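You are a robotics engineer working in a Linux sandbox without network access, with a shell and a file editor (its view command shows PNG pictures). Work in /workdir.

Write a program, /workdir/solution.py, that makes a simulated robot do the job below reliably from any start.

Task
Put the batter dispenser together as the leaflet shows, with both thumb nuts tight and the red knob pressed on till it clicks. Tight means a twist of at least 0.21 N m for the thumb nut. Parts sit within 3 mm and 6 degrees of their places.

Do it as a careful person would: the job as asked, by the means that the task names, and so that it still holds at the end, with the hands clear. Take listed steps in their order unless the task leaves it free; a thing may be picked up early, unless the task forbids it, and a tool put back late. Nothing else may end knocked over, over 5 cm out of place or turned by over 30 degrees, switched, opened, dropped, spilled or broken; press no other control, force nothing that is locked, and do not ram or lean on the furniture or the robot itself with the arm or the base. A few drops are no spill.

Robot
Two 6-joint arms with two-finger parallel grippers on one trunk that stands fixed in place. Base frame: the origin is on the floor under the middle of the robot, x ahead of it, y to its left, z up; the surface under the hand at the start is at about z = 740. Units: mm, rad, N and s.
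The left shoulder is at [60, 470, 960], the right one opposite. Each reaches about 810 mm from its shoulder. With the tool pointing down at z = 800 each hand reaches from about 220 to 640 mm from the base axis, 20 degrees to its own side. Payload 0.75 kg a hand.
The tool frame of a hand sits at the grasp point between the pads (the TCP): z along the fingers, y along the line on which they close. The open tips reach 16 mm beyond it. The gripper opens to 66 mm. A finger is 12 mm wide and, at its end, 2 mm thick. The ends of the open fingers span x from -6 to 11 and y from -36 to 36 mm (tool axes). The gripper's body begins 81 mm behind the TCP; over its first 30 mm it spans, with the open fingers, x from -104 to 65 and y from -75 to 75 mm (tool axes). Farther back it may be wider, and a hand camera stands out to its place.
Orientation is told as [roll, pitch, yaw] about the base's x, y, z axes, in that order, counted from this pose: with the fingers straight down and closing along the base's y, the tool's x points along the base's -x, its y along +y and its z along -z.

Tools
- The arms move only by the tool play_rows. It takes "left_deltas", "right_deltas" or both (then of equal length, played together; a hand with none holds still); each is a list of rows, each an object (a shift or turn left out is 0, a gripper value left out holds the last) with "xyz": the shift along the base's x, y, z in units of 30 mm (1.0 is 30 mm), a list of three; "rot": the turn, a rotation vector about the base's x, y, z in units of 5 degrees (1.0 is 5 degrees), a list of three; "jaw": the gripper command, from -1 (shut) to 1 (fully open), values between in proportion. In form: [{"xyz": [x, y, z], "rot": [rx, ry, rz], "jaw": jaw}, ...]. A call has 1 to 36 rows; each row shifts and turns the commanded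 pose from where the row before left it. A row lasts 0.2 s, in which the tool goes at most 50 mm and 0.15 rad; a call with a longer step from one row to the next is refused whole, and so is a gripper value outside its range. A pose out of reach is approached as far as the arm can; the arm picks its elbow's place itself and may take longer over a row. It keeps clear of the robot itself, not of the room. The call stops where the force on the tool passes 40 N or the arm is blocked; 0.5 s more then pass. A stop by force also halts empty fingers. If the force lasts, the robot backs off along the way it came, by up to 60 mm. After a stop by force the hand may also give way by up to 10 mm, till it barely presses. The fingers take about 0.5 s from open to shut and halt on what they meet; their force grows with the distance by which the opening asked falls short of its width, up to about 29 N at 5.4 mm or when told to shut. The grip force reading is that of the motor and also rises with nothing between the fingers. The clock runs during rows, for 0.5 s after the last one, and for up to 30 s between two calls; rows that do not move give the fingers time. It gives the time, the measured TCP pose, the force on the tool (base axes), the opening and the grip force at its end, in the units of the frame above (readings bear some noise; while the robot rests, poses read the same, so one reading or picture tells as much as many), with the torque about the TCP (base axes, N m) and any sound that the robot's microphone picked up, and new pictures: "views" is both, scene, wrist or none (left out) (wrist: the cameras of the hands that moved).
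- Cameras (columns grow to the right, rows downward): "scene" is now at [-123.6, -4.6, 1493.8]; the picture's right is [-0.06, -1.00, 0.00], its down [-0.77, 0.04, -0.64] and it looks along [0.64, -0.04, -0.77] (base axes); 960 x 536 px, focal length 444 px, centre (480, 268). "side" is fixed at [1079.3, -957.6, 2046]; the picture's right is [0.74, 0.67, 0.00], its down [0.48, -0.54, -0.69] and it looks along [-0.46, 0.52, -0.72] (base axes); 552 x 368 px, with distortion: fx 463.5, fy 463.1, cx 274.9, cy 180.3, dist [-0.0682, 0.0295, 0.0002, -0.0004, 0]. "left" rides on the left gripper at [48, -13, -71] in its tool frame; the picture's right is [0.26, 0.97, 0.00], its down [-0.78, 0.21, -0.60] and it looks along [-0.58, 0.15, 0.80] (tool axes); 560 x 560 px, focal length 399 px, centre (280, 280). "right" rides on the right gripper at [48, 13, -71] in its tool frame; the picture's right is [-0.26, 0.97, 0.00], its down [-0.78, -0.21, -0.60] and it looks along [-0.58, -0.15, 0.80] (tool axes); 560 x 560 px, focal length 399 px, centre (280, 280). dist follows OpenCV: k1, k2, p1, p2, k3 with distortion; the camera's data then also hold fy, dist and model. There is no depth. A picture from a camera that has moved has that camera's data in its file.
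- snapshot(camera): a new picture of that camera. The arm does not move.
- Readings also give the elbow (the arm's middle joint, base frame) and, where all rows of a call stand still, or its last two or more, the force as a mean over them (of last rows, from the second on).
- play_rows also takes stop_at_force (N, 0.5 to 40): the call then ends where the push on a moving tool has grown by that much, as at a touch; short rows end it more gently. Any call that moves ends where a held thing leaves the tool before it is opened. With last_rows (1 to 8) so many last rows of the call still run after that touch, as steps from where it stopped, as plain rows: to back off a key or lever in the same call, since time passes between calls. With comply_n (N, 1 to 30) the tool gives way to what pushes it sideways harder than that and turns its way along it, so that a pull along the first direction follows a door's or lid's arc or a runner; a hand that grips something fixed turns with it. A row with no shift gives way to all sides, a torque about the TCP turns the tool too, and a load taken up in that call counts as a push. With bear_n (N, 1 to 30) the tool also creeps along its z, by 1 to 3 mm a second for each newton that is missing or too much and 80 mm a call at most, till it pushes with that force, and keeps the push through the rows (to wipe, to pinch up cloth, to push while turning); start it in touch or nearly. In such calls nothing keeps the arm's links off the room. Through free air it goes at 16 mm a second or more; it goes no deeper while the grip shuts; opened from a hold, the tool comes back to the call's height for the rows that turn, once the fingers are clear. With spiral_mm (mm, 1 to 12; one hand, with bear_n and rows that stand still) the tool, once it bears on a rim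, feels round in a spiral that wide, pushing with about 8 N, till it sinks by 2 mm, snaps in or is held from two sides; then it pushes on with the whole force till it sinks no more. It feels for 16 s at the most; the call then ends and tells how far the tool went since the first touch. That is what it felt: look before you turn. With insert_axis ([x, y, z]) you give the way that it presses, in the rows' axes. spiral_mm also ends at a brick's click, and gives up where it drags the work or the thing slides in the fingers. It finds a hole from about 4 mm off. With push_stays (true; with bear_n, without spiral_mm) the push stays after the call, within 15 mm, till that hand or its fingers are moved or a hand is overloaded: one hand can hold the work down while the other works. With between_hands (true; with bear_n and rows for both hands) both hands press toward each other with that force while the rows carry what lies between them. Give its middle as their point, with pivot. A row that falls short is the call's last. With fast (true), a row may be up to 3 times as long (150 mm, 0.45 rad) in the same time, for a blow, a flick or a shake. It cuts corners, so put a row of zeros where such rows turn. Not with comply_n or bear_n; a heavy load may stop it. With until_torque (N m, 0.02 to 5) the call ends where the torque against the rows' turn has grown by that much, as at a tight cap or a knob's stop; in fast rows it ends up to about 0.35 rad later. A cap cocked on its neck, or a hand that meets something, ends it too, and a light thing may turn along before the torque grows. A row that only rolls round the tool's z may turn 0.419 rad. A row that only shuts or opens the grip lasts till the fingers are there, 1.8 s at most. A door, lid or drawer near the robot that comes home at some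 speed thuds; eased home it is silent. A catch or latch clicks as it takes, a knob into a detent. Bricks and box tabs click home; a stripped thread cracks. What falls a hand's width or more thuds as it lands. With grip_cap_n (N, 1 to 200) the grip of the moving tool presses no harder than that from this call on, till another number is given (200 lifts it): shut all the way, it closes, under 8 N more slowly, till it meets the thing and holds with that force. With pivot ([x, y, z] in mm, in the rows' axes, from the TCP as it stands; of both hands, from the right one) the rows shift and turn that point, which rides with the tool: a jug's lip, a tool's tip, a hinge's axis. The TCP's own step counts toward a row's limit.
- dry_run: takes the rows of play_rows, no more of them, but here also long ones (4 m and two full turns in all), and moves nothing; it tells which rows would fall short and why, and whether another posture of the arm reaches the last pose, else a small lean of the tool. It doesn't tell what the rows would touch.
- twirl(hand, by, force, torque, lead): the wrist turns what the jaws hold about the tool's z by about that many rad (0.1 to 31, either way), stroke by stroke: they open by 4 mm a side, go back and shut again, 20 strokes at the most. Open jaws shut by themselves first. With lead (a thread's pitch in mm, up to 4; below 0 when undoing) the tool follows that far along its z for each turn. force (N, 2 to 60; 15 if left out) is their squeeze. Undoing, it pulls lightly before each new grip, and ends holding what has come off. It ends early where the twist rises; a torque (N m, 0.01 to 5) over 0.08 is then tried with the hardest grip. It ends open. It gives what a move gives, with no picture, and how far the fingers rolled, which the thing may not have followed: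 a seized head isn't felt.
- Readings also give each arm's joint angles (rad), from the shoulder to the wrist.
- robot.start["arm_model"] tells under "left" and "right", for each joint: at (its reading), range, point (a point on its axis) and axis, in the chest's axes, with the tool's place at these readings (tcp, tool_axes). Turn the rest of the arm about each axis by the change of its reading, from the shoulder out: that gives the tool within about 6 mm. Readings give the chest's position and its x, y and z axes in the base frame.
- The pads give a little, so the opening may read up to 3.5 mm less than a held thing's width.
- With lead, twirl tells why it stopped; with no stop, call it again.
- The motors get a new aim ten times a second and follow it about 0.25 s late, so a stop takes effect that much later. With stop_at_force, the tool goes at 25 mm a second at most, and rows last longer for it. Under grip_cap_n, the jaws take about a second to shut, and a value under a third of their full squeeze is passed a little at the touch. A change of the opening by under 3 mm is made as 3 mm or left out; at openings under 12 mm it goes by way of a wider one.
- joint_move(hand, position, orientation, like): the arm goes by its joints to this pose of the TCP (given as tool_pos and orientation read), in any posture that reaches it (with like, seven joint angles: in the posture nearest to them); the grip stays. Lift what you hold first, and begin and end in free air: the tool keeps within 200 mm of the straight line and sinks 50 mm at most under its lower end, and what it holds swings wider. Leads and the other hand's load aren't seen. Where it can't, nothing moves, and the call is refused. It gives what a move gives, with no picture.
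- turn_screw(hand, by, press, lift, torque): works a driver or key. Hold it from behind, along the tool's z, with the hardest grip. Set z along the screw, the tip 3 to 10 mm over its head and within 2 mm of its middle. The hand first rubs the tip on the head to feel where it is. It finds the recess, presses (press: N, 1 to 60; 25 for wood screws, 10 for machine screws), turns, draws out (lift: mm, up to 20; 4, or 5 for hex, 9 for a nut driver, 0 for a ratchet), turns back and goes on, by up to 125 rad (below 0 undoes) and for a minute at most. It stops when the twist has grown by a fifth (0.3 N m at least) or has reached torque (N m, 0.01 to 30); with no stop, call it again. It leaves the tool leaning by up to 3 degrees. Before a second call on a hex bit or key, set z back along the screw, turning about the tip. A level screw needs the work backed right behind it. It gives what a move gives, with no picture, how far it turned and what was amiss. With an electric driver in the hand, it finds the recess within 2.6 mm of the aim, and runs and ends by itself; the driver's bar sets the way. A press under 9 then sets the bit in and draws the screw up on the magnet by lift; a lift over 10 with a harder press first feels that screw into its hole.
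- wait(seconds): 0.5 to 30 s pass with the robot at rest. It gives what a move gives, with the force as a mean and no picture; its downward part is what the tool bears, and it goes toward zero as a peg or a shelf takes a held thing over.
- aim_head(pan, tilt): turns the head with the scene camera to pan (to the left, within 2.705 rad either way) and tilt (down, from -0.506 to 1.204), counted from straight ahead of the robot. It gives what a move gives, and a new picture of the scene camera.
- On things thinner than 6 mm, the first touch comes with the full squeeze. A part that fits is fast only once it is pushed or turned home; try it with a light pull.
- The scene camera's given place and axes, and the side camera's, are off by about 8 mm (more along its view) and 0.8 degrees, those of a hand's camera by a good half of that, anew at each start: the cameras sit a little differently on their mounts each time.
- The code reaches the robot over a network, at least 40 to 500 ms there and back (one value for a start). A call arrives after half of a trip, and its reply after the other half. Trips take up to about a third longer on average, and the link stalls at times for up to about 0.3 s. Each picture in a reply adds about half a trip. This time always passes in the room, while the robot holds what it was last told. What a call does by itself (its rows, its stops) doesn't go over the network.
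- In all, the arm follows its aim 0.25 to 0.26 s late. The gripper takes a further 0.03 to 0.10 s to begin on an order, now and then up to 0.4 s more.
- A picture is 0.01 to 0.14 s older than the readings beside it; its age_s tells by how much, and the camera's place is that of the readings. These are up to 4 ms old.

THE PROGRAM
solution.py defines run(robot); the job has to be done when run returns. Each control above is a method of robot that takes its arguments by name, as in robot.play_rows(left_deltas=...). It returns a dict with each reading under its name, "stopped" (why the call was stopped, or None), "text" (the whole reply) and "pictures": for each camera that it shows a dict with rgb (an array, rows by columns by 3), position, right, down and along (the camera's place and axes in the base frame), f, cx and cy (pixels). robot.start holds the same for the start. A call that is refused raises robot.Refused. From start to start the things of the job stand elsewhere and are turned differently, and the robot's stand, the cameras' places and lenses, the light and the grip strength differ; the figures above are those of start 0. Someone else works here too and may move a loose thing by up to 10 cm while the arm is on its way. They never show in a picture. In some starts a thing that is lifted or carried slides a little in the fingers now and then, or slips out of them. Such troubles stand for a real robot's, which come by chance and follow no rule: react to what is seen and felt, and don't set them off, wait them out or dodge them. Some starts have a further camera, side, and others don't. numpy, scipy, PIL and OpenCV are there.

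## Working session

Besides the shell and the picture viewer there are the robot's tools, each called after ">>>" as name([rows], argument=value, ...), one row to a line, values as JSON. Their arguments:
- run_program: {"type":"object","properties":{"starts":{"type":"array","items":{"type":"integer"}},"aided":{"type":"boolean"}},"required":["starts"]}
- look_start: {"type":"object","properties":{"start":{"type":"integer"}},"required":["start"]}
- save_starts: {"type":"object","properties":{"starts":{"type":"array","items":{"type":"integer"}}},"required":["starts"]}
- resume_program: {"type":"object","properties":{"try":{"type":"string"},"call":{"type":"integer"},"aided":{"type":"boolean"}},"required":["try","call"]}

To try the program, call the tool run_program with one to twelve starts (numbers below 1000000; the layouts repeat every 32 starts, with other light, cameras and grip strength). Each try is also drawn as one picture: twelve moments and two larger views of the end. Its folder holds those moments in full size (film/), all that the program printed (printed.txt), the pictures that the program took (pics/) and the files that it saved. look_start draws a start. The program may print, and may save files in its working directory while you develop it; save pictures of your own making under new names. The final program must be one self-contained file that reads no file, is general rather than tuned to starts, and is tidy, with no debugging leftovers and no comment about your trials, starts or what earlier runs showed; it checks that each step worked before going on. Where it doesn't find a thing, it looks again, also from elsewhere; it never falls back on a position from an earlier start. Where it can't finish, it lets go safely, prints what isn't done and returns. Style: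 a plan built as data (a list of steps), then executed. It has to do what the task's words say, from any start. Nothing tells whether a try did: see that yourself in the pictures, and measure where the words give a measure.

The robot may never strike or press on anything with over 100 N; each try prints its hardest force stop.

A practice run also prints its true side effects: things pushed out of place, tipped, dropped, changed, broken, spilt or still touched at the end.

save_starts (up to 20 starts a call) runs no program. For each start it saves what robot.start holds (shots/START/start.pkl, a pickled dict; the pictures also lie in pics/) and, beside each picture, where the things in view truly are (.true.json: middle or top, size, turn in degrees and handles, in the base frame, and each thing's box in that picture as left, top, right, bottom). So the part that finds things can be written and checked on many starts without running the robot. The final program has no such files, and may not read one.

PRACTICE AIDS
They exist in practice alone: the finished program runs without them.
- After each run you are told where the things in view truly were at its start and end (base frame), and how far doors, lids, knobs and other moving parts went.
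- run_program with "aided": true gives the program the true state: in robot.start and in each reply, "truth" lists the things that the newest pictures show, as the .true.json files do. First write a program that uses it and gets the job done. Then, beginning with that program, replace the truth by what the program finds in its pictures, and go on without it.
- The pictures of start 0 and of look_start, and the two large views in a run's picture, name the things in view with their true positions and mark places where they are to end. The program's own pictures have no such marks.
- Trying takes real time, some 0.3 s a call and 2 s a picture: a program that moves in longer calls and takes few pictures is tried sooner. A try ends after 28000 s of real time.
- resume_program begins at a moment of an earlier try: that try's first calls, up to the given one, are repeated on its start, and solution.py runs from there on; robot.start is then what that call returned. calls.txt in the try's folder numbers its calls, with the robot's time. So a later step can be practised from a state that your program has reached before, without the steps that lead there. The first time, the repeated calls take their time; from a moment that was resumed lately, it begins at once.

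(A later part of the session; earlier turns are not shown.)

View /workdir/tmp/m.png

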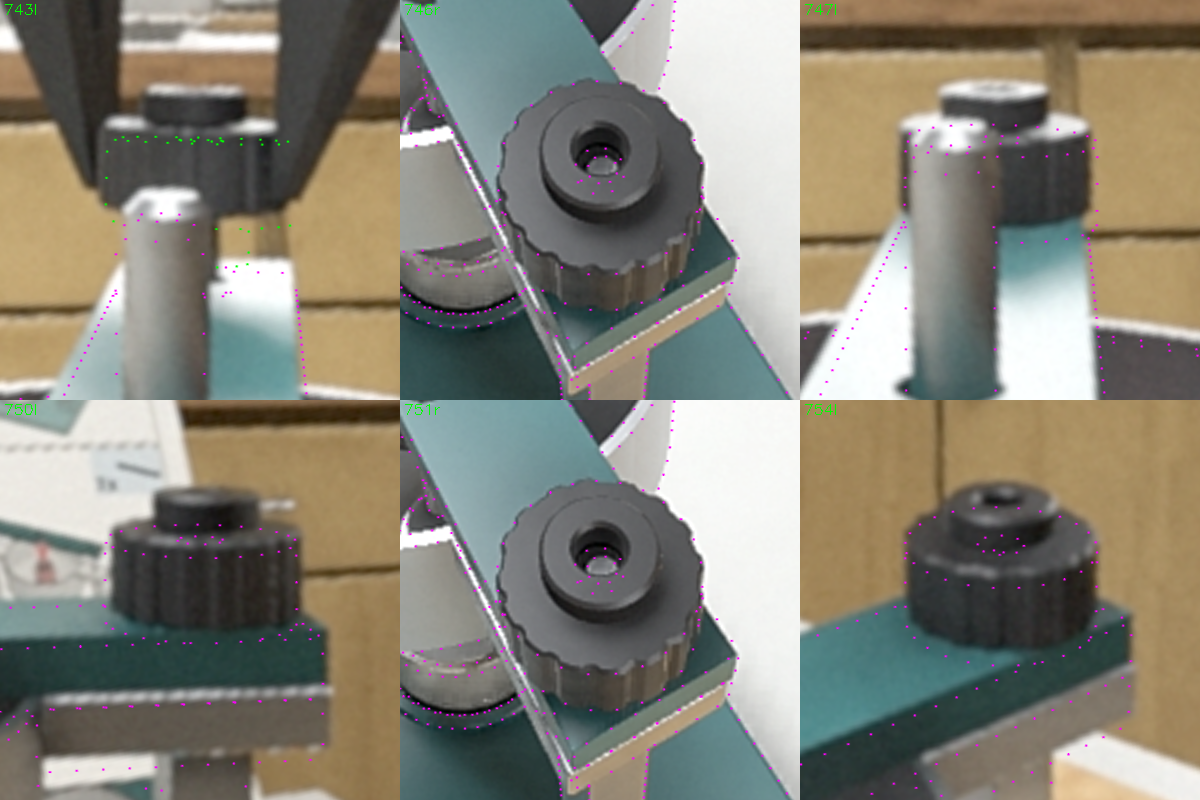

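```bash
cd /workdir; cat src/65_eyes.py; cat src/55_kinds.py
```

```text
# ---------------------------------------------------------------- finding things

# Poses of the left tool (x, y, z, heading, lean, roll), mirrored for the right, that between
# them show the whole table and work every joint through its range.
SURVEY = [(300, 300, 965, -10, 0, 0), (240, 300, 965, -75, -30, 0), (240, 360, 965, 60, -15, 60), (300, 120, 965, 105, -30, 0),
          (240, 120, 965, 0, 40, 0), (240, 0, 965, 30, 40, 0), (300, 60, 965, -20, 10, 0), (300, 0, 965, -75, -10, 0),
          (400, 140, 965, -50, 15, 0), (540, 240, 965, -90, -15, 0), (480, 120, 965, 60, -15, 0), (540, 240, 1000, 60, -15, 0),
          (540, 360, 965, -120, 40, 0), (540, 420, 965, -120, -15, 30), (300, 360, 965, -60, 40, 0)]
AREAS = grid([310, 510], [-270, -90, 90, 270], [TABLE])


class Eyes(Cell):
    """Finds out where things are."""

    def tour(self):
        """Views of the whole table from well above it, with each hand in turn."""
        views = []
        for arm in self.arms:
            self.park(arm.other)
            side = np.sign(arm.links.shoulder[1])
            for x, y, z, heading, lean, roll in SURVEY:
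                T = frame([x, side * y, z], pointing(side * heading, lean) @ spin(side * roll))
                with suppress(Trouble):
                    self.travel(arm, T, 66, alone=True)
                    views.append(arm.look())
        return views

    def survey(self, views):
        """Calibrates the arms by the views, and finds the workplace, whose frame is used from then on."""
        calibrate(views, self.arms)
        pose = sweep(WORKPLACE, np.eye(4), grid(np.arange(-100, 160, 6), np.arange(-200, 220, 6), [0]), views)
        workplace = fit(Guess(WORKPLACE, pose, [5, 5, 3, 0.5, 0.5, 1]), views)
        note("workplace", workplace.pose[:3, 3], workplace.score)
        if workplace.score < 0.5:
            raise Trouble("the workplace is not to be seen")
        for arm in self.arms:
            arm.stand = inverse(workplace.pose) @ arm.stand
        for view in views:
            view.locate()
        leaflet = sweep(LEAFLET, LEAFLET_POSE, grid([0], np.arange(-140, 120, 2), [0]), views)
        self.fixtures, self.backdrop = fixture_points(leaflet[1, 3] - 214), [(LEAFLET, leaflet)]
        note("leaflet", leaflet[1, 3])

    def table_spots(self, fallen):
        """Where a loose thing's middle may be: on the table, a board or the rack, and after a fall on the base."""
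        spots = grid(np.arange(228, 670, 4), np.arange(-376, 344, 4))
        spots = spots[(spots[:, 0] < 590) | (spots[:, 1] < self.backdrop[0][1][1, 3] - 210)]
        rack = spots[(abs(spots - RACK[:2]) < [34, 44]).all(1)]
        spots = np.vstack([np.c_[spots, ground(spots)], np.insert(rack, 2, RACK[2], 1)])
        for base in (thing for thing in self.things if thing.name == "base" and thing.pose is not None):
            on_base = (abs(carry(inverse(base.pose), spots)[:, :2]) < [94, 54]).all(1)
            spots[on_base, 2] = TABLE + 14
            spots = spots[~on_base | fallen]
        for shape, pose in self.scenery():
            spots = spots[cKDTree(carry(pose, shape.skin)).query(spots + 11 * UP, distance_upper_bound=9)[0] > 9]
        return spots

    def overlaps(self, guess):
        """Whether a guess is where a known thing is."""
        points = carry(guess.pose, guess.shape.corners)
        return any((cKDTree(carry(pose, shape.skin)).query(points)[0] < 4.5).mean() > 0.4 for shape, pose in self.scenery())

    def candidates(self, kind, views, spots, fallen):
        """Fitted guesses, each with its views, at the few spots where a kind of part seems to lie."""
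        shape, rests, others = kind.shape, kind.fallen if fallen else kind.usual, self.screens()
        spots = spots[(spots[:, :2] % (8 if shape.radius > 90 else 4) == 0).all(1)]
        if len(spots) == 0 or not views:
            return
        scores, ways = scan(shape, rests, spots, views, others, 2 + shape.radius / 50), rests[:, 2, 2].round(2)
        for way in np.unique(ways):
            best = scores[ways == way].max(0)
            for _ in range(6):
                spot = best.argmax()
                if best[spot] < max(0.35, 0.68 * scores.max()):
                    break
                best[norm(spots - spots[spot], axis=1) < 20] = 0
                rest = rests[ways == way][scores[ways == way, spot].argmax()]
                guess = loose_guess(shape, frame(spots[spot]) @ rest, 2.5, 3.5, 1.8)
                near = best_views(views, guess, others, 5)
                yield fit(guess, near, others), near
                note("   maybe", [n for n in KINDS if KINDS[n] is kind][0], scores[ways == way, spot].max(), guess.score, guess.seen, show(guess.pose @ guess.pivot))

    def find(self, things, views, spots, fallen=False):
        """Seeks the things at the spots, and gives a pose to each that the views show."""
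        found = [pair for kind in dict.fromkeys(t.kind for t in things) for pair in self.candidates(kind, views, spots, fallen)]
        for guess, near in sorted(found, key=lambda pair: -pair[0].score - 0.03 * pair[0].pose[2, 2]):
            thing = next((thing for thing in things if thing.pose is None and thing.kind.shape is guess.shape), None)
            if thing and guess.score > 0.5 and not self.overlaps(guess) and (thing.name != "spring" or ribbed(guess, near)):
                thing.pose, thing.views, thing.score = guess.pose, near, guess.score
                note("found", thing.name, guess.score, show(guess.pose @ guess.pivot))

    def look_round(self, centre, nearest):
        """Views of a place from three sides, by whichever hands are empty."""
        views = []
        for arm in sorted(self.arms, key=lambda arm: norm(arm.rest[:3, 3] - centre)):
            if not self.held(arm) and len(views) < 3:
                self.park(arm.other)
                for _ in range(3 - len(views)):
                    views += self.watch(arm, centre, [view.eye for view in views], nearest)
        return views

    def seek(self, thing, centre, radius, nearest):
        """Looks at a place anew; tells whether the thing lies within `radius` of it."""
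        views, thing.pose = self.look_round(centre, nearest), None
        spots = self.table_spots(True)
        self.find([thing], views, spots[norm((spots - centre)[:, :2], axis=1) < radius], True)
        note("sought", thing.name, centre, len(views), thing.pose is not None)
        return thing.pose is not None

    def inspect(self, thing):
        """Tells whether a thing is also to be seen from close by where it seems to be."""
        thing.last_seen = thing.centre
        return self.seek(thing, thing.centre, 20, 120 + 1.2 * thing.kind.shape.radius)

    def locate(self, thing):
        """Seeks a lost thing, first where it was last seen and then ever farther from there."""
        if thing.pose is None:
            start = [] if thing.last_seen is None else [np.r_[thing.last_seen[:2], TABLE]]
            areas = start + sorted(AREAS, key=lambda area: sum(norm(area - place) for place in start))
            if not any(self.seek(thing, area, 150, 240) and self.inspect(thing) for area in areas):
                raise Trouble(f"the {thing.name} is nowhere to be seen")

    def take_stock(self):
        """Finds the workplace and every part on it."""
        self.things, views = [], self.tour()
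        self.survey(views)
        for names in KIT:
            self.things += [Thing(name) for name in names]
            self.find(self.things[-len(names):], views, self.table_spots(False))
        for thing in self.things:
            if thing.pose is not None and thing.score < 0.72 and thing.shape.radius < 40:
                self.inspect(thing)
        for thing in self.things:
            self.locate(thing)

    def refit(self, thing, views, scales=(1, 4, 10), good=0.35, enough=0.85):
        """Fits a thing to the views, searching ever wider while the fit is not good `enough`; tells whether it was seen."""
        best = None
        for scale in scales:
            guess = fit(thing.guess(scale), views, self.screens(thing))
            if best is None or guess.merit > best.merit + 0.05 * best.seen + 3:
                best = guess
            if best.score > enough - 0.05 * scale:
                break
        if best.score > good:
            self.put(thing, best.pose)
        note("refit", thing.name, best.spread[0], best.moved, best.score, best.seen)
        thing.missed = best.score <= good and best.seen > 40
        return best.score > good

    def agree(self, views, near):
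        """Puts the base where the first view shows it `near` a point, and shifts the other views till they do the same.

        This takes out the few mm by which the two arms' reckonings differ.
        """
        base, shifts = self.named("base"), {}
        for view in views:
            guess = Guess(base.shape, base.pose, [3, 3, 3, 0.3, 0.3, 0.6], carry(inverse(base.pose), near))
            guess.detail = np.clip(160 / (len(Sight(view, guess, 400, self.screens(base)).points) + 1), 1, 6)
            if fit(guess, [view], self.screens(base)).merit > 12:
                shifts[view] = guess.moved[:3]
            note("   agree", view.arm.name, guess.moved[:3], guess.score, guess.seen)
        own = shifts.pop(views[0], np.zeros(3))
        self.put(base, frame(own) @ base.pose)
        for view in views[1:] if shifts else []:
            view.move(np.r_[own - shifts.get(view, np.mean(list(shifts.values()), 0)), 0, 0, 0])

    def confirm(self, thing, view):
        """Makes sure from a new view that a loose thing is still where it was, and betters its pose."""
        before = thing.pose
        if not self.refit(thing, [view], (1, 3), 0.45):
            thing.lose()
            raise Trouble(f"the {thing.name} is no longer where it was")
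        alone, thing.pose = thing.guess(), before
        both = fit(thing.guess(), thing.views[-3:] + [view], self.screens(thing))
        agrees = judge(both, [view], self.screens(thing)) > judge(alone, [view], self.screens(thing)) - 0.15
        thing.pose, thing.views = (both.pose, thing.views + [view]) if agrees else (alone.pose, [view])


# ---------------------------------------------------------------- the parts, and how they are held

PAD = np.array([4.0, 0.0, 8.0])
ROUND = np.arange(0, 360, 15)
LEANS = np.r_[np.arange(-40, 81, 10), np.arange(90, 301, 15)]


def holds(points, headings=ROUND, leans=LEANS, short=0.0):
    """Tool poses, in a part's frame, whose pads' middle is at one of its points, or `short` of it."""
    points = [(0, 0, point) if np.isscalar(point) else point for point in points]
    return np.array([frame(point, pointing(heading, lean)) @ frame(-PAD - short * UP)
                     for point in points for heading in headings for lean in leans])


def rests(shape, ways):
    """Poses of a shape that lies on a level top, its middle over the origin.

    Each way is a roll about its x axis, and the step and the span of its headings.
    """
    turns = np.array([spin(heading) @ turn([roll, 0, 0]) for roll, step, span in ways for heading in range(0, span, step)])
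    places = -turns @ shape.middle
    places[:, 2] = -(turns[:, 2] @ shape.skin.T).min(1)
    return frame(places, turns)


class Kind:
    """A sort of part: its shape, how it may be held, and the turns that leave it looking the same.

    `grips` are the good ones, those with the very fingertips, and those across its corners. It mostly lies
    in the `usual` ways (see rests), after a fall also in the `fallen` ones, and is set down in the `stable` ones.
    Between the pads it may sit askew by about `rock` degrees about the tool's x and z.
    """

    def __init__(self, shape, width, grips, usual, fallen, stable, turns=ROUND, flips=False, force=200, spare=14, rock=(1, 1)):
        self.shape, self.width, self.force, self.rock, self.opening = shape, width, force, rock, min(66, width + spare)
        self.usual, self.fallen = rests(shape, usual), rests(shape, usual + fallen)
        self.stable = [rests(shape, [way]) for way in stable]
        self.turns = frame(R=spin(np.array(turns, float)))
        if flips:
            self.turns = np.vstack([self.turns, self.turns @ frame(2 * shape.middle, about(0, np.pi))])
        every, balls = np.vstack(grips), hand_balls(self.opening)
        free = (cKDTree(shape.skin).query(carry(every, balls[:, :3]))[0] - balls[:, 3]).min(1) > 1.5
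        self.grips, self.costs = every[free], np.repeat([0, 1.5, 4][:len(grips)], [len(some) for some in grips])[free]


RIM = np.vstack([holds([spin(a) @ [54.2, 0, 96]], [a - 90, a + 90], LEANS[:13])
                 for a in np.outer([1, -1], np.arange(36, 145, 18)).flat])
ALONG_BAR = holds([(x, 0, 9) for x in (-40, -20, 0, 20, 40)], [0, 180])
ASKEW = np.vstack([frame(4 * UP, turn([roll, 0, 0])) @ raised(ALONG_BAR, -4) for roll in (-16, 16)])
UPRIGHT, UPENDED, LEANING, ON_SIDE, LAID = (0, 1, 1), (180, 1, 1), (22, 45, 360), (90, 15, 360), (90, 45, 360)
KINDS = {
    "base": Kind(BASE, 22, [holds([(SPAN, 0, 28)], [0], [0])], [(0, 4, 180)], [], [], [0, 180]),
    "funnel": Kind(FUNNEL, 3, [RIM], [(0, 8, 180)], [(180, 8, 180), (57, 10, 360)], [(0, 45, 180), (180, 45, 180)],
                   [0, 180], spare=22, rock=(2.6, 2.6)),
    "bar": Kind(BAR, 26, [ALONG_BAR, raised(ALONG_BAR, 3), ASKEW], [(0, 4, 180), (28, 4, 360)], [(90, 4, 180)],
                [(0, 30, 180)], [0, 180], flips=True, spare=11, rock=(3.5, 1)),
    "post": Kind(POST, 12, [holds([75, 95, 115], ROUND[::6]), holds([75, 95], ROUND[::6], short=6)],
                 [(0, 30, 90)], [(90, 5, 360)], [(0, 45, 90), LAID], ROUND[::6], rock=(0.6, 0.6)),
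    "rod": Kind(ROD, 8, [holds([108, 122])], [UPRIGHT], [(87, 6, 360)], [(87, 45, 360)]),
    "cup": Kind(CUP, 52, [holds([16])], [UPRIGHT, (12, 45, 360)], [UPENDED, ON_SIDE], [UPRIGHT, LAID], force=14),
    "knob": Kind(KNOB, 30, [holds([12]), holds([12], short=4)],
                 [UPRIGHT, LEANING, UPENDED, ON_SIDE], [(150, 45, 360)], [UPRIGHT, LAID]),
    "ring": Kind(RING, 27, [holds([12]), holds([10], short=4)],
                 [UPRIGHT, LEANING, (90, 15, 180)], [], [UPRIGHT, LAID], flips=True),
    "nut": Kind(NUT, 27, [holds([12]), holds([12], short=4)],
                [UPRIGHT, (36, 30, 360), UPENDED, ON_SIDE], [(158, 45, 360)], [UPRIGHT, LAID]),
    "spring": Kind(SPRING, 15, [holds([20]), holds([17], short=5)],
                   [UPRIGHT, (90, 15, 180)], [(72, 20, 360)], [UPRIGHT, LAID], flips=True, force=14),
}
KIT = [["base"], ["funnel", "bar"], ["post", "post", "rod", "cup"], ["knob", "ring", "nut", "nut"], ["spring"]]


def loose_guess(shape, pose, shift, tilt, rise):
    """A guess for a thing lying about: good to `shift` mm, `rise` mm in height, and turns that move its ends by `tilt` mm."""
    offsets = (shape.corners - shape.middle) @ pose[:3, :3].T
    levers = np.sqrt((offsets ** 2).sum(1, keepdims=True) - offsets ** 2).max(0)
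    return Guess(shape, pose, np.r_[shift, shift, rise, np.degrees(tilt / np.maximum(levers, 18))])


class Thing:
    """One part, and where it is: at `pose` in the room, at `pose` in the hand of `arm`, or not known.

    It was taken with `grip`, or found lying in `views`, or is mounted on its `host`.
    """

    def __init__(self, name):
        self.name, self.kind, self.shape = name, KINDS[name], KINDS[name].shape
        self.pose = self.arm = self.grip = self.host = self.last_seen = None
        self.views, self.score, self.missed = [], 0, False

    @property
    def world(self):
        return self.pose if self.arm is None else self.arm.tool @ self.pose

    @property
    def centre(self):
        return carry(self.world, self.kind.shape.middle)

    def guess(self, scale=1.0):
        """A guess at its pose that allows for `scale` times the usual straying."""
        if self.arm is not None:
            return self.held_guess(scale)
        if self.name == "base":
            return Guess(self.shape, self.pose, [scale, scale, 0.7, 0.15, 0.15, 0.4 * scale], (0, 0, 0))
        if self.name == "rod" and self.host:
            seated = raised(self.pose, carry(self.host.pose, ROD_SEAT)[2] - self.pose[2, 3])
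            return Guess(self.shape, seated, [min(scale, 2)] * 2 + [0.8, scale, scale, 0.1], (0, 0, 12))
        return loose_guess(self.shape, self.pose, 2 * scale, scale, 1.5 if self.views or self.host else 1.5 * scale)

    def held_guess(self, scale):
        """It can slide and swivel between the pads, but these keep it centred and square."""
        (roll, twist), gripped = np.multiply(self.kind.rock, scale ** 0.5), self.pose @ self.grip
        spread = [scale, 0.7 * twist, scale, roll, 1.2 + 1.2 * scale, twist]
        guess = Guess(self.shape, self.pose, spread, carry(inverse(self.pose), PAD), self.arm)
        squaring = np.degrees(np.cross(gripped[:3, 1], [0, 1, 0]))
        guess.first = guess.nudged(self.pose, np.r_[0, -carry(gripped, PAD)[1], 0, squaring])
        return guess

    def lose(self):
        self.last_seen, self.pose, self.arm, self.host, self.views = self.centre, None, None, None, []
```

```bash
cd /workdir; cat src/70_skills.py; sed -n 336,372p runs/041_start60/notes.txt | cut -c1-160; grep -n "maybe\|found\|sought" runs/041_start60/notes.txt | sed -n 1,200p | awk -F: '$1>330' | cut -c1-160
```

```text
# ---------------------------------------------------------------- picking up and moving parts

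class Hands(Eyes):
    """Gets a part into a hand, in a grip in which it can be put in its place."""

    def carry_costs(self, thing, arm, start, ends, rise, clutter):
        """The strain of taking the thing from `start` to each of the `ends` (rows) in each grip (columns)."""
        kind, costs = thing.kind, np.full((len(ends), len(thing.kind.grips)), np.inf)
        take = self.strain(arm, start @ kind.grips, kind.opening, clutter, 30) + kind.costs
        usable = np.isfinite(take)
        if usable.any():
            put = self.strain(arm, ends[:, None] @ kind.grips[usable], kind.opening - 4, clutter, rise)
            costs[:, usable] = take[usable] + put
        return costs

    def best_carry(self, thing, start, end, rise, clutter):
        """The strain, arm and grip of the easiest direct carry."""
        choices = []
        for arm in self.arms:
            costs = self.carry_costs(thing, arm, start, end @ thing.kind.turns, rise, clutter).min(0)
            choices.append((costs.min(), arm, thing.kind.grips[costs.argmin()]))
        return min(choices, key=lambda choice: choice[0])

    def free_spots(self, thing, rest, clutter):
        """Poses in which the thing could be left in this way of resting, the handiest first."""
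        spots = grid(np.arange(262, 570, 22), np.arange(-300, 260, 22))
        spots, points = np.c_[spots, ground(spots)], carry(rest, thing.shape.corners)
        foot = points[points[:, 2] < 10, None] + 7 * spin(ROUND[::3])[:, :, 0]
        level = np.ptp(ground(spots[:, None] + foot.reshape(-1, 3)), axis=1) == 0
        tall = cKDTree(clutter.tree.data[clutter.tree.data[:, 2] > TABLE + 8.5, :2])
        room = tall.query((spots[:, None] + points)[..., :2])[0].min(1)
        far = sum(norm(spots - arm.root[:3, 3] - arm.links.shoulder, axis=1) ** 2 for arm in self.arms) ** 0.5
        chosen = [RACK] if thing.name == "bar" and abs(rest[1, 0]) > 0.99 else []
        for i in np.argsort(far - 4 * np.minimum(room, 40)):
            if level[i] and room[i] > 14 and all(norm(spots[i] - np.array(other)) > 50 for other in chosen):
                chosen.append(spots[i])
        return frame(np.reshape(chosen, (-1, 3))) @ rest

    def relay(self, thing, end, rise, later=(), limit=np.inf):
        """Moves the thing to where its carry to `end` strains less than `limit`; tells whether there is such a place.

        The shapes `later` are those that will be in the way by then.
        """
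        now, then = self.clutter(without=[thing]), self.clutter(without=[thing], more=later)
        for rests in thing.kind.stable:
            best, spots = (np.inf,), zip_longest(*(self.free_spots(thing, rest, then) for rest in rests))
            for count, spot in enumerate(spot for row in spots for spot in row if spot is not None):
                if count >= 40 or count >= 5 and best[0] < 4 + count / 2:
                    break
                cost, arm, grip = self.best_carry(thing, thing.pose, spot, 30, now)
                onward = self.best_carry(thing, spot, end, rise, then)[0] if cost < best[0] else np.inf
                if onward < limit and cost + onward < best[0]:
                    best = (cost + onward, arm, grip, spot)
            if best[0] < np.inf:
                note("relay", thing.name, best[0], best[1].name, show(best[3]), count)
                self.pick(thing, *best[1:3])
                self.put_aside(thing, best[3:])
                return True
        return False

    def close_on(self, thing, arm, grip):
        """Brings the open fingers round a thing and shuts them; gives the tool's pose from before they shut."""
        T = thing.pose @ grip
        for back, within in [(20, 1.5), (0, 1.2)]:
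            if not arm.slide(T @ frame([0, 0, -back]), 8):
                raise Trouble(f"the hand met something near the {thing.name}")
            arm.settle(T @ frame([0, 0, -back]), within, 2)
        before = arm.tool
        width = arm.grip(0, thing.kind.force)
        note("gripped", thing.name, width, gap(before, T))
        if abs(width - thing.kind.width + 0.5) > 3:
            arm.grip(thing.kind.opening)
            self.withdraw(arm)
            if not thing.host:
                thing.lose()
            raise Trouble(f"the fingers missed the {thing.name}")
        return before

    def pick(self, thing, arm, grip):
        self.park(arm.other)
        self.travel(arm, thing.pose @ grip @ frame([0, 0, -45]), thing.kind.opening)
        self.confirm(thing, arm.look())
        T = self.close_on(thing, arm, grip)
        rises, others = np.arange(20, 130, 5), self.clutter(without=[thing]).tree
        free = others.query(carry(thing.pose, thing.shape.corners) + rises[:, None, None] * UP)[0].min(1) > 6
        lifted = thing.centre[2] + rises[free.argmax()] + 10
        thing.pose, thing.arm, thing.grip, thing.views = inverse(T) @ thing.pose, arm, grip, []
        thing.pose = thing.guess().first
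        for _ in range(3):
            T = raised(T, lifted - thing.centre[2])
            arm.slide(T, 6)
            self.feel(thing)
            self.refit(thing, [arm.look()], enough=0.55)
            if thing.centre[2] > lifted - 5:
                break

    def feel(self, thing):
        """Makes sure that the thing is still between the fingers; a post may have slid till they hold its stud."""
        if thing.arm.opening < 1.5:
            thing.lose()
            raise Trouble(f"the {thing.name} slipped from the fingers")
        held_at = carry(inverse(thing.pose), PAD)[2]
        if thing.name == "post" and thing.arm.opening < 8 and held_at < STUD_FOOT:
            thing.pose = thing.pose @ frame([0, 0, held_at - STUD_FOOT - 12])
            self.refit(thing, [thing.arm.look()], (4, 10))

    def best_end(self, thing, end, rise):
        """Of the poses that look like `end`, the one that the held thing is most easily brought to, if any."""
        ends, clutter = end @ thing.kind.turns, self.clutter()
        costs = self.strain(thing.arm, ends @ inverse(thing.pose), thing.kind.opening - 4, clutter, rise, 25)
        return ends[costs.argmin()] if costs.min() < np.inf else None

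    def put_aside(self, thing, wish=()):
        """Sets the held thing down on the table: as it is wished, or else on any free spot."""
        arm, clutter = thing.arm, self.clutter()
        spots = chain(wish, (spot for rest in np.vstack(thing.kind.stable) for spot in self.free_spots(thing, rest, clutter)[:12]))
        end = next((end for spot in spots if (end := self.best_end(thing, spot, 20)) is not None), None)
        if end is None:
            raise Trouble(f"there is no room to set the {thing.name} down")
        self.travel(arm, raised(end, 25) @ inverse(thing.pose))
        self.feel(thing)
        self.refit(thing, [arm.look()], enough=0.55)
        T = end @ inverse(thing.pose)
        arm.slide(raised(T, 6), 8)
        arm.settle(raised(T, 6), 1, 2)
        arm.slide(raised(T, -2), 1.5, pressing=True)
        self.let_go(thing)
        self.inspect(thing)
        self.locate(thing)

    def let_go(self, thing):
        arm = thing.arm
        thing.pose, thing.arm = thing.world, None
        arm.grip(thing.kind.opening - 4)
        self.withdraw(arm)

    def fetch(self, thing, end, rise):
        """Gets the thing in hand, by way of the table where need be; gives the pose to bring it to."""
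        for _ in range(4):
            if thing.arm is None:
                self.locate(thing)
                cost, arm, grip = self.best_carry(thing, thing.pose, end, rise, self.clutter(without=[thing]))
                note("carry", thing.name, arm.name, cost, grip[:3, 3], np.degrees(np.arccos(-grip[2, 2])))
                if cost > 12 and self.relay(thing, end, rise, limit=cost / 2):
                    continue
                if cost == np.inf:
                    raise Trouble(f"the {thing.name} cannot be reached")
                self.pick(thing, arm, grip)
            chosen = self.best_end(thing, end, rise - 8)
            if chosen is not None:
                return chosen
            self.put_aside(thing)
        raise Trouble(f"no grip on the {thing.name} will do")
[428] HEARD thud
[428] STOPPED right False stopped in row 9 (right hand): the held thing left the tool; the commanded pose is now the measured one
[428] TROUBLE the right arm was stopped on its way
[428] TROUBLE the nut slipped from the fingers
[438]    maybe nut 0.65 0.57 664 [463.3   66.92 749.24  -0.17 165.06]
[438]    maybe nut 0.74 0.78 730 [462.02  66.04 755.52  -2.95 146.73]
[438]    maybe nut 0.54 0.49 354 [ 561.98  113.21  763.39 -130.42  157.44]
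[438]    maybe nut 0.63 0.52 675 [457.32  64.78 752.41  75.37  90.93]
[438]    maybe nut 0.71 0.73 539 [461.35  63.02 750.94 155.87  33.53]
[438]    maybe nut 0.51 0.43 400 [476.74  60.69 749.36  91.04  28.67]
[438]    maybe nut 0.64 0.59 486 [462.95  63.9  748.78  -0.33  15.99]
[438] found nut 0.73 [461.35  63.02 750.94 155.87  33.53]
[438] sought nut [412.72  94.19 740.  ] 3 True
[447]    maybe nut 0.62 0.74 760 [462.16  65.73 755.38  -1.93 145.83]
[447]    maybe nut 0.73 0.74 756 [462.03  65.77 755.52 -36.89 145.64]
[447]    maybe nut 0.69 0.5 634 [460.04  63.35 752.43 104.89  95.55]
[447]    maybe nut 0.52 0.32 525 [451.42  51.93 767.22 -61.15  90.61]
[447]    maybe nut 0.71 0.71 535 [461.33  62.57 750.79 155.86  34.52]
[447]    maybe nut 0.63 0.71 537 [461.44  62.58 750.67  -1.96  33.93]
[447] found nut 0.71 [461.44  62.58 750.67  -1.96  33.93]
[447] sought nut [461.35  63.02 750.94] 3 True
[447] carry nut left 2.93 [-0.38 -0.38 20.93] 30.0
[451] refit nut 2.0 [ 0.1   0.05  0.15 -0.91 -1.96 -0.02] 0.72 182
[455] gripped nut 26.8 [-0.05  0.7  -0.31  0.09 -0.11 -0.16]
[457] refit nut 1.0 [-0.92  0.06 -0.21  0.12 -0.22 -0.07] 0.8 119
[462]    agree left [ 1.19 -0.73  2.21] 0.65 146
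[462]    agree right [1.43 0.2  0.5 ] 0.7 133
[462] refit base 1.0 [-0.16  0.03  0.04 -0.01 -0.01 -0.15] 0.67 148
[462] refit nut 1.0 [ 0.09  0.05 -1.03  0.17  0.17 -0.1 ] 0.72 251
[462]   lined [ 0.01 -0.11 -0.07 -0.01  0.01 -0.08] [ 0.02  0.15 -0.05  0.17  0.08 -0.1 ]
[466] hover [ 0.04 -0.28  2.57 -0.18 -0.21 -0.09]
[467] peck [-0.03 -0.01 -3.98  0.06  0.14  0.25] [-6.7  8.1 -2.4]
[475]    agree left [ 0.31 -0.55 -0.1 ] 0.61 156
[475]    agree right [-0.75  3.11 -2.37] 0.76 130
[475]    agree right [-0.29  0.25 -1.1 ] 0.78 159
[475] refit base 1.0 [-0.05  0.07 -0.05  0.01  0.01 -0.05] 0.71 256
[475] refit nut 1.7 [ 0.37  0.97 -0.38  0.11  1.9  -0.08] 0.69 392
340:[438]    maybe nut 0.65 0.57 664 [463.3   66.92 749.24  -0.17 165.06]
341:[438]    maybe nut 0.74 0.78 730 [462.02  66.04 755.52  -2.95 146.73]
342:[438]    maybe nut 0.54 0.49 354 [ 561.98  113.21  763.39 -130.42  157.44]
343:[438]    maybe nut 0.63 0.52 675 [457.32  64.78 752.41  75.37  90.93]
344:[438]    maybe nut 0.71 0.73 539 [461.35  63.02 750.94 155.87  33.53]
345:[438]    maybe nut 0.51 0.43 400 [476.74  60.69 749.36  91.04  28.67]
346:[438]    maybe nut 0.64 0.59 486 [462.95  63.9  748.78  -0.33  15.99]
347:[438] found nut 0.73 [461.35  63.02 750.94 155.87  33.53]
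348:[438] sought nut [412.72  94.19 740.  ] 3 True
349:[447]    maybe nut 0.62 0.74 760 [462.16  65.73 755.38  -1.93 145.83]
350:[447]    maybe nut 0.73 0.74 756 [462.03  65.77 755.52 -36.89 145.64]
351:[447]    maybe nut 0.69 0.5 634 [460.04  63.35 752.43 104.89  95.55]
352:[447]    maybe nut 0.52 0.32 525 [451.42  51.93 767.22 -61.15  90.61]
353:[447]    maybe nut 0.71 0.71 535 [461.33  62.57 750.79 155.86  34.52]
354:[447]    maybe nut 0.63 0.71 537 [461.44  62.58 750.67  -1.96  33.93]
355:[447] found nut 0.71 [461.44  62.58 750.67  -1.96  33.93]
356:[447] sought nut [461.35  63.02 750.94] 3 True
470:[713]    maybe nut 0.77 0.73 760 [307.09 142.16 758.67  -0.   179.67]
471:[713]    maybe nut 0.72 0.73 760 [307.07 142.16 758.73 134.93 179.31]
472:[713]    maybe nut 0.57 0.35 648 [309.41 141.62 755.58 -99.84  82.83]
473:[713]    maybe nut 0.63 0.71 548 [306.94 142.13 753.57 119.67   2.17]
474:[713]    maybe nut 0.69 0.72 547 [306.98 142.18 753.53   0.     1.81]
475:[713] found nut 0.72 [306.98 142.18 753.53   0.     1.81]
476:[713] sought nut [306.01 140.16 755.32] 3 True
```

```bash
cd /workdir; cat src/32_fit.py
```

```text
# ---------------------------------------------------------------- fitting shapes to pictures

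VIEW_SPREAD = np.array([1.2, 1.2, 1.2, 0.25, 0.25, 0.25])


class Guess:
    """A shape's pose, in the room or in the hand of `arm`, to be bettered from pictures.

    It is held toward its first value by `spread`: mm along, and degrees about,
    the room's or the hand's axes, turning about the shape's point `pivot`.
    Its outline is sampled `detail` times as finely as usual.
    """

    def __init__(self, shape, pose, spread, pivot=None, arm=None):
        self.shape, self.pose, self.first, self.arm = shape, pose, pose, arm
        self.spread = np.array(spread, float)
        self.pivot = frame(shape.middle if pivot is None else pivot)
        self.score, self.seen, self.detail = 0, 0, 1

    def nudged(self, pose, x):
        """The pose after the nudge(s) x."""
        centred = pose @ self.pivot
        turned = Rotation.from_rotvec(np.radians(x[..., 3:])).as_matrix() @ centred[:3, :3]
        return frame(centred[:3, 3] + x[..., :3], turned) @ inverse(self.pivot)

    @property
    def moved(self):
        return gap(self.pose @ self.pivot, self.first @ self.pivot)

    @property
    def merit(self):
        """The outline that the pictures bear out, less that which they belie."""
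        return (self.score - 0.35) * self.seen


class Sight:
    """The part of a guess's outline that one view would show, in about `count` points at most.

    `others` are the (shape, pose) of things in the room that may stand in the way.
    """

    def __init__(self, view, guess, count, others=()):
        self.view, self.anchor = view, view.anchor(guess.arm)
        world = self.anchor @ guess.pose
        points, ways = guess.shape.outline(carry(inverse(world), view.eye), guess.shape.length / count / guess.detail)
        seen = view.sees(carry(world, points), others)
        self.points, self.ways = points[seen], ways[seen]

    def pixels(self, poses):
        """Where the outline falls in the picture, and its normals there."""
        world = self.anchor @ poses
        at = self.view.project(carry(world, self.points))
        along = unit(self.view.project(carry(world, self.points + 0.1 * self.ways)) - at)
        return at, along[..., ::-1] * [-1, 1]

    def matches(self, poses, slack):
        """For each pose, how many outline points have a like edge within `slack` pixels."""
        return np.exp(-0.5 * (self.view.edge_distance(*self.pixels(poses)) / slack) ** 2).sum(-1)


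def passes(points, eyes, centres, radii):
    """Which of the lines from the points to their eyes pass through any of the balls."""
    way, to = (eyes - points)[:, None], centres - points[:, None]
    share = np.clip((to * way).sum(2) / (way * way).sum(2), 0, 1)
    return (norm(to - share[..., None] * way, axis=2) < radii).any(1)


def hidden(points, eye, shapes, balls):
    """Which points are hidden from the eye(s) by the placed shapes or by the balls."""
    eyes = np.broadcast_to(eye, points.shape)
    hit = passes(points, eyes, *balls)
    for shape, pose in shapes:
        near = passes(points, eyes, carry(pose, shape.middle), shape.radius) & ~hit
        if near.any():
            hit[near] = shape.hides(carry(inverse(pose), points[near]), carry(inverse(pose), eyes[near]))
    return hit


def others_than(guess, guesses, view, others):
    return list(others) + [(g.shape, view.anchor(g.arm) @ g.pose) for g in guesses if g is not guess]


def polish(guesses, views, others=(), focus=None, reaches=(6, 4, 3, 2, 2)):
    """Draws the guesses' outlines onto the nearby edges, to a fraction of a pixel.

    With `focus`, the edges near these points count most, and every view but the
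    first may shift a little, so that the guesses come out right against each other.
    """
    loose = [] if focus is None else views[1:]
    firsts = [view.shift for view in loose]
    spread = np.concatenate([guess.spread for guess in guesses] + [VIEW_SPREAD] * len(loose))
    for reach in reaches:
        rows, offsets, strengths, weights = [], [], [], []
        for (i, guess), view in product(enumerate(guesses), views):
            sight = Sight(view, guess, 400 if focus is None else 1000, others_than(guess, guesses, view, others))
            if len(sight.points) == 0:
                continue
            at, normals = sight.pixels(guess.pose)
            world = sight.anchor @ guess.pose
            there, axes = carry(world, sight.points), sight.anchor[:3, :3]
            slope, J = view.slope(there, normals), np.zeros((len(at), len(spread)))
            lever = np.radians(there - (world @ guess.pivot)[:3, 3])
            J[:, 6 * i:6 * i + 6] = np.c_[slope @ axes, np.cross(lever, slope) @ axes]
            if view in loose:
                k = 6 * (len(guesses) + loose.index(view))
                J[:, k:k + 6] = -np.c_[slope, np.cross(np.radians(there - view.eye), slope)]
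            offset, strength = view.edges_across(at, normals, reach)
            apart = 0 * at[:, 0] if focus is None else norm(there[:, None] - focus, axis=2).min(1)
            rows.append(J)
            offsets.append(offset)
            strengths.append(strength)
            weights.append(0.15 / (1 + (apart / 50) ** 2))
        if not rows:
            return
        J, offset, strength, x = np.vstack(rows), np.vstack(offsets), np.vstack(strengths), 0 * spread
        strayed = np.concatenate([guess.moved for guess in guesses] + [view.shift - first for view, first in zip(loose, firsts)])
        for scale in np.geomspace(0.5 * reach, max(0.2 * reach, 0.6), 6):
            share = strength * np.exp(-0.5 * ((offset - (J @ x)[:, None]) / scale) ** 2)
            total = share.sum(1) + 1e-9
            weight = np.concatenate(weights) * total / (total + 0.25) * np.minimum(1, 1.5 * share.max(1))
            weight /= max(scale, 1) ** 2
            H = J.T @ (weight[:, None] * J) + np.diag(spread ** -2)
            x = np.linalg.solve(H, J.T @ (weight * (share * offset).sum(1) / total) - strayed / spread ** 2)
        x = x.reshape(-1, 6)
        for guess, step in zip(guesses, x):
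            guess.pose = guess.nudged(guess.pose, step)
        for view, step in zip(loose, x[len(guesses):]):
            view.move(view.shift + step)


def judge(guess, views, others=()):
    """Scores a guess by the share of its visible outline that the pictures bear out."""
    sights = [Sight(view, guess, 400, others) for view in views]
    guess.seen = sum(len(sight.points) for sight in sights)
    guess.score = sum(sight.matches(guess.pose, 1.5) for sight in sights) / (guess.seen + 10)
    return guess.score


def fit(guess, views, others=()):
    """Finds the pose that fits the pictures best: by a narrowing random search, then polished."""
    rng, best, plain = np.random.default_rng(0), np.zeros((1, 6)), copy(guess)
    for width, slack in [(1, 6), (0.5, 4), (0.3, 3), (0.15, 2), (0.08, 1.5)]:
        sights = [Sight(view, guess, 90, others) for view in views]
        x = np.vstack([best, best[rng.integers(len(best), size=700)] + width * guess.spread * rng.normal(size=(700, 6))])
        poses = guess.nudged(guess.first, x)
        score = sum(s.matches(poses, slack) for s in sights) / (sum(len(s.points) for s in sights) + 1)
        order = np.argsort(0.004 * ((x / guess.spread) ** 2).sum(1) - score)
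        best, guess.pose = x[order[:10]], poses[order[0]]
    for start in (guess, plain):
        polish([start], views, others)
        judge(start, views, others)
    if plain.merit >= guess.merit:
        vars(guess).update(vars(plain))
    return guess


def scan(shape, rests, spots, views, others, slack):
    """How well the shape fits, to within `slack` mm, in each of its `rests` (rows) at each of the spots (columns)."""
    hits, seen = np.zeros((2, len(rests), len(spots)))
    middles = spots + np.mean(carry(rests, shape.middle), 0)
    tiles = np.unique(spots[:, :2] // 110, axis=0, return_inverse=True)[1].ravel()
    clear = np.array([view.sees(middles, others) for view in views])
    sizes = np.array([view.f / norm(middles - view.eye, axis=1) for view in views]) * clear
    clear &= sizes >= np.sort(sizes, 0)[-6:][0]
    if shape.colour:
        tinted = np.array([pick_pixels(view.colours[shape.colour], view.project(middles)) for view in views]) < 9 * sizes
        clear &= (tinted & clear).sum(0) > 0.6 * clear.sum(0)
    for view, visible, size in zip(views, clear, sizes):
        for tile, (k, rest) in product(np.unique(tiles[visible]), enumerate(rests)):
            here = visible & (tiles == tile)
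            pose = frame(spots[here].mean(0)) @ rest
            points, ways = shape.outline(carry(inverse(pose), view.eye), shape.length / 70)
            along = view.project(carry(pose, points + 0.1 * ways)) - view.project(carry(pose, points))
            at = view.project(spots[here][:, None] + carry(rest, points))
            shown, far = view.shows(at), view.edge_distance(at, along[:, ::-1] * [-1, 1]) / size[here][:, None]
            hits[k, here] += (shown * np.exp(-0.5 * (far / slack) ** 2)).sum(1)
            seen[k, here] += shown.sum(1)
    return hits / (seen + 15)


def sweep(shape, pose, shifts, views):
    """Of the shifts of a large shape from `pose`, the one that fits the pictures best, as a pose."""
    points, ways = shape.outline(carry(inverse(pose), [0, 0, 3000]), 14)
    hits, seen = np.zeros((2, len(shifts)))
    for view in views:
        at = view.project(shifts[:, None] + carry(pose, points))
        along = view.project(shifts[:, None] + carry(pose, points + 0.1 * ways)) - at
        shown = view.shows(at)
        hits += (shown * np.exp(-0.5 * (view.edge_distance(at, along[..., ::-1] * [-1, 1]) / 4) ** 2)).sum(1)
        seen += shown.sum(1)
    return frame(shifts[(hits / (seen + 15)).argmax()]) @ pose


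def ribbed(guess, views):
    """Whether the views show edges across a shape's axis over much of its length, as a coil has."""
    axis = carry(guess.pose, np.linspace(0.3, 1.7, 20)[:, None] * guess.shape.middle)
    lines = [view.project(axis) for view in views]
    far = [view.edge_distance(at, 0 * at + at[-1] - at[0]) * norm(view.eye - axis[0]) / view.f for view, at in zip(views, lines)]
    return np.mean(np.less(far, 2)) > 0.22


def best_views(views, guess, others, count):
    """The few views that show the most of a guess, and the largest."""
    sizes = [len(Sight(view, guess, 60, others).points) / norm(view.eye - guess.pose[:3, 3]) ** 1.5 for view in views]
    return [views[i] for i in np.argsort(sizes)[::-1][:count] if sizes[i] > 0]
```

```bash
cd /workdir; ls runs | sed 's/_start.*//' | uniq -c | tail -15; ls runs/*/notes.txt | wc -l; cat src/40_arm.py
```

```text
      4 030
     12 031
      6 032
     10 033
     10 034
     12 035
     12 036
     12 037
      1 038
      1 039
      1 040
     12 041
62
# ---------------------------------------------------------------- moving an arm

class Arm:
    """One arm, moved to true poses in spite of its errors, sag and friction.

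    `error` holds the joints' zero errors (degrees), the nudge of the camera on its mount and that
    of the shoulder, six values each. `aim` is the command that the joints are held to. How far they
    trail it is learnt on the way, in `lag`: each joint's friction (6) and sag (6). `doubt` is the covariance
    of these, of the aim's error as a nudge of the tool (6) and of what else each joint is off by (6).
    """

    ERROR_SPREAD = np.array([0.7, 0.5, 0.5, 2.3, 2.3, 2.5, 3.2, 3.2, 3.2, 0.3, 0.3, 0.3, 1, 1, 1, 0.15, 0.15, 0.01])

    def __init__(self, bench, name):
        self.bench, self.name, self.links = bench, name, Links(bench.reply, name)
        self.error, self.stand = np.zeros(18), np.eye(4)
        self.lag = np.array([3, 13, 6.5, 2, 2.5, 3, -20, -6, 0, -7, -3, -13])
        self.doubt = np.diag(np.r_[1.5, 3, 2, 1, 1, 1, [5] * 6, [0] * 6, [2] * 6] ** 2)
        self.restart()

    @property
    def other(self):
        return next(arm for arm in self.bench.arms if arm is not self)

    @property
    def q(self):
        return self.links.read(self.bench.reply)

    @property
    def tool(self):
        return self.place(self.q)

    @property
    def opening(self):
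        return float(self.reading("gripper_width"))

    @property
    def torque(self):
        """The upright torque on the tool, judged by the last joint alone, which has the least friction."""
        axis = self.links.pose(self.q)[:3, 2]
        return self.reading("wrist_torque") @ axis / axis[2]

    def reading(self, what):
        return np.array(self.bench.reply[f"{self.name}_{what}"])

    @property
    def root(self):
        return self.stand @ nudge(frame(self.links.shoulder), self.error[12:]) @ frame(-self.links.shoulder)

    @property
    def rest(self):
        """Where the tool waits, out of the other arm's way."""
        side = np.sign(self.links.shoulder[1])
        return self.stand @ frame([290, 410 * side, 1030], pointing(-15 * side, 10))

    def place(self, q):
        """The tool's true pose at these joint readings."""
        return self.root @ self.links.pose(q + np.radians(self.error[:6]))

    def camera(self, q, mount):
        return self.place(q) @ nudge(mount, self.error[6:12])

    def joints(self, T):
        return self.links.joints(inverse(self.root) @ T) - np.radians(self.error[:6])

    def trailing(self, q, way):
        """The matrix that takes the values told in `doubt` to the joints' lag (mrad) when they come to q by `way`."""
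        T, elbow, wrist, fore = self.links.chain(q)
        shoulder, level, R = self.links.shoulder, about(2, q[0])[:, 1], T[:3, :3]
        axes = np.array([UP, level, level, fore[:, 2], (fore @ about(2, q[3]))[:, 1], R[:, 2]])
        levers = T[:3, 3] - np.array([shoulder, shoulder, elbow, wrist, wrist, wrist])
        back = np.linalg.inv(np.vstack([np.cross(axes, levers).T, axes.T]))
        links, sag = [unit(elbow - shoulder), fore[:, 2], R[:, 2]], np.zeros((6, 6))
        for k, (joint, link) in enumerate([(1, 0), (1, 1), (1, 2), (2, 1), (2, 2), (3, 2)]):
            sag[joint, k] = -np.cross(axes[joint], links[link])[2]
        return np.c_[np.diag(way), sag, 1000 * back[:, :3], back[:, 3:] @ R, np.eye(6)]

    def aim_for(self, q, way):
        return q + self.trailing(q, way)[:, :12] @ self.lag / 1000

    def reachable(self, path):
        if self.links.room(np.array(path)).min() < -0.06:
            raise Trouble(f"the {self.name} arm does not reach")
        return path

    def play(self, path, opening=None, pressing=False, **options):
        """Runs along a path of joint readings; tells whether it got to the end unstopped."""
        start = last = self.q
        aims, way = [self.aim], np.zeros(6)
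        for q in path:
            moves = abs(q - last) > 8e-4
            way, last = np.where(moves, np.sign(q - last), way), np.where(moves, q, last)
            aims.append(np.where(moves, self.aim_for(q, way), aims[-1]))
        peak = aims[-1]
        aims += [peak, peak, peak - 0.8 * way * self.lag[:6] / 1000]
        self.aim = aims[-1]
        if not self.send(self.links.pose(aims), opening, options):
            self.restart()
            return False
        moved = norm(self.q - start)
        self.doubt += np.diag(np.r_[[0] * 12, [0.1 + 0.5 * moved] * 3, [0] * 3, [0.3 + 3 * moved] * 6] ** 2)
        if not pressing and way.any():
            self.learn(peak, way)
        return True

    def learn(self, aim, way):
        """Betters `lag` and `aim` by where the joints have got to on their `way` to an aim, as a Kalman filter does."""
        every = self.trailing(self.q, way)
        H = every[way != 0]
        gain = self.doubt @ H.T @ np.linalg.inv(H @ self.doubt @ H.T + 2 ** 2 * np.eye(len(H)))
        change = gain @ (1000 * (aim - self.aim_for(self.q, way)))[way != 0]
        self.lag, self.aim = self.lag + change[:12], self.aim - every[:, 12:] @ change[12:] / 1000
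        self.lag[:6] = np.clip(self.lag[:6], 0.5, 20)
        self.doubt -= gain @ H @ self.doubt

    def send(self, poses, opening, options):
        """Commands the moves from each pose to the next, a row each where that will do; tells whether all were made."""
        rows = []
        for a, b in zip(poses, poses[1:]):
            step = gap(b, a) / np.repeat([30, 5], 3)
            count = int(max(norm(step[:3]), norm(step[3:])) / 1.6) + 1
            rows += [{"xyz": list(step[:3] / count), "rot": list(step[3:] / count)} for _ in range(count)]
        if opening is not None:
            rows[0]["jaw"] = opening / 33 - 1
        for first in range(0, len(rows), 36):
            reply = self.bench.call("play_rows", **{self.name + "_deltas": rows[first:first + 36]}, **options)
            if reply["stopped"] or "out of reach" in reply["text"]:
                return False
        return True

    def restart(self):
        """At the start, and after a stop, the arm is held about where it is."""
        self.aim = self.aim_for(self.q, np.zeros(6))
        self.doubt[12:18, 12:18] += np.diag(np.array([2.5, 2.5, 3, 8, 8, 8]) ** 2)

    def follow(self, waypoints, step=30.0, **options):
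        """Runs through joint waypoints in rows of `step` mm, shorter at the ends and where the arm is stretched."""
        waypoints = np.vstack([self.q, self.reachable(waypoints)])
        marks = np.linspace(0, len(waypoints) - 1, 12 * (len(waypoints) - 1) + 1)
        fine = np.array([np.interp(marks, np.arange(len(waypoints)), q) for q in waypoints.T]).T
        poses = self.links.pose(fine)
        turns = Rotation.from_matrix(poses[1:, :3, :3] @ np.swapaxes(poses[:-1, :3, :3], 1, 2)).magnitude()
        folds = abs(np.diff(fine[:, 2])) / np.minimum(fine[1:, 2], 1.3) ** 2
        far = np.r_[0, np.cumsum(np.max([norm(np.diff(poses[:, :3, 3], axis=0), axis=1), 300 * turns, 330 * folds], 0))]
        left = [0.0]
        while left[-1] < far[-1]:
            left.append(left[-1] + min(step, 1.5 + left[-1], 8 + (far[-1] - left[-1]) / 2))
        path = np.array([np.interp(far[-1] - np.array(left[-2::-1] or left), far, q) for q in fine.T]).T
        return self.play(path, **options)

    def line(self, start, end):
        """Joint readings along the straight way between two tool poses."""
        way = gap(end, start)
        count = int(max(norm(way[:3]) / 15, norm(way[3:]) / 4)) + 1
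        return self.joints(np.array([nudge(start, way * (i + 1) / count) for i in range(count)]))

    def slide(self, T, step=20.0, **options):
        return self.follow(self.line(self.tool, T), step, **options)

    def settle(self, T, within=0.6, tries=4):
        """Goes to T in free air and corrects what friction leaves."""
        for _ in range(tries):
            miss = gap(self.tool, T)
            if max(norm(miss[:2]), abs(miss[2]) / 2, norm(miss[3:])) < within:
                return
            self.slide(T)

    def grip(self, opening, force=200):
        """Opens or shuts the fingers; gives the opening that they come to."""
        rows = [{"jaw": opening / 33 - 1}] + [{}] * (2 if force == 200 else 6)
        self.bench.call("play_rows", **{self.name + "_deltas": rows}, grip_cap_n=force)
        return self.opening

    def look(self):
        self.bench.call("snapshot", camera=self.name)
        return View(self.bench.reply, self)


class Bench:
    """The robot, its latest readings and its two arms."""

    def __init__(self, robot):
        self.robot, self.reply, self.sounds = robot, dict(robot.start), []
        self.arms = [Arm(self, name) for name in HANDS]
        for arm in self.arms:
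            arm.first_view = View(self.reply, arm)

    def call(self, control, **arguments):
        try:
            reply = getattr(self.robot, control)(**arguments)
        except self.robot.Refused as refusal:
            raise Trouble(f"the robot refused: {refusal}") from refusal
        self.reply = {**self.reply, "stopped": None, **reply}
        if reply.get("heard"):
            self.sounds.append(reply["heard"])
            note("HEARD", reply["heard"])
        return self.reply
```

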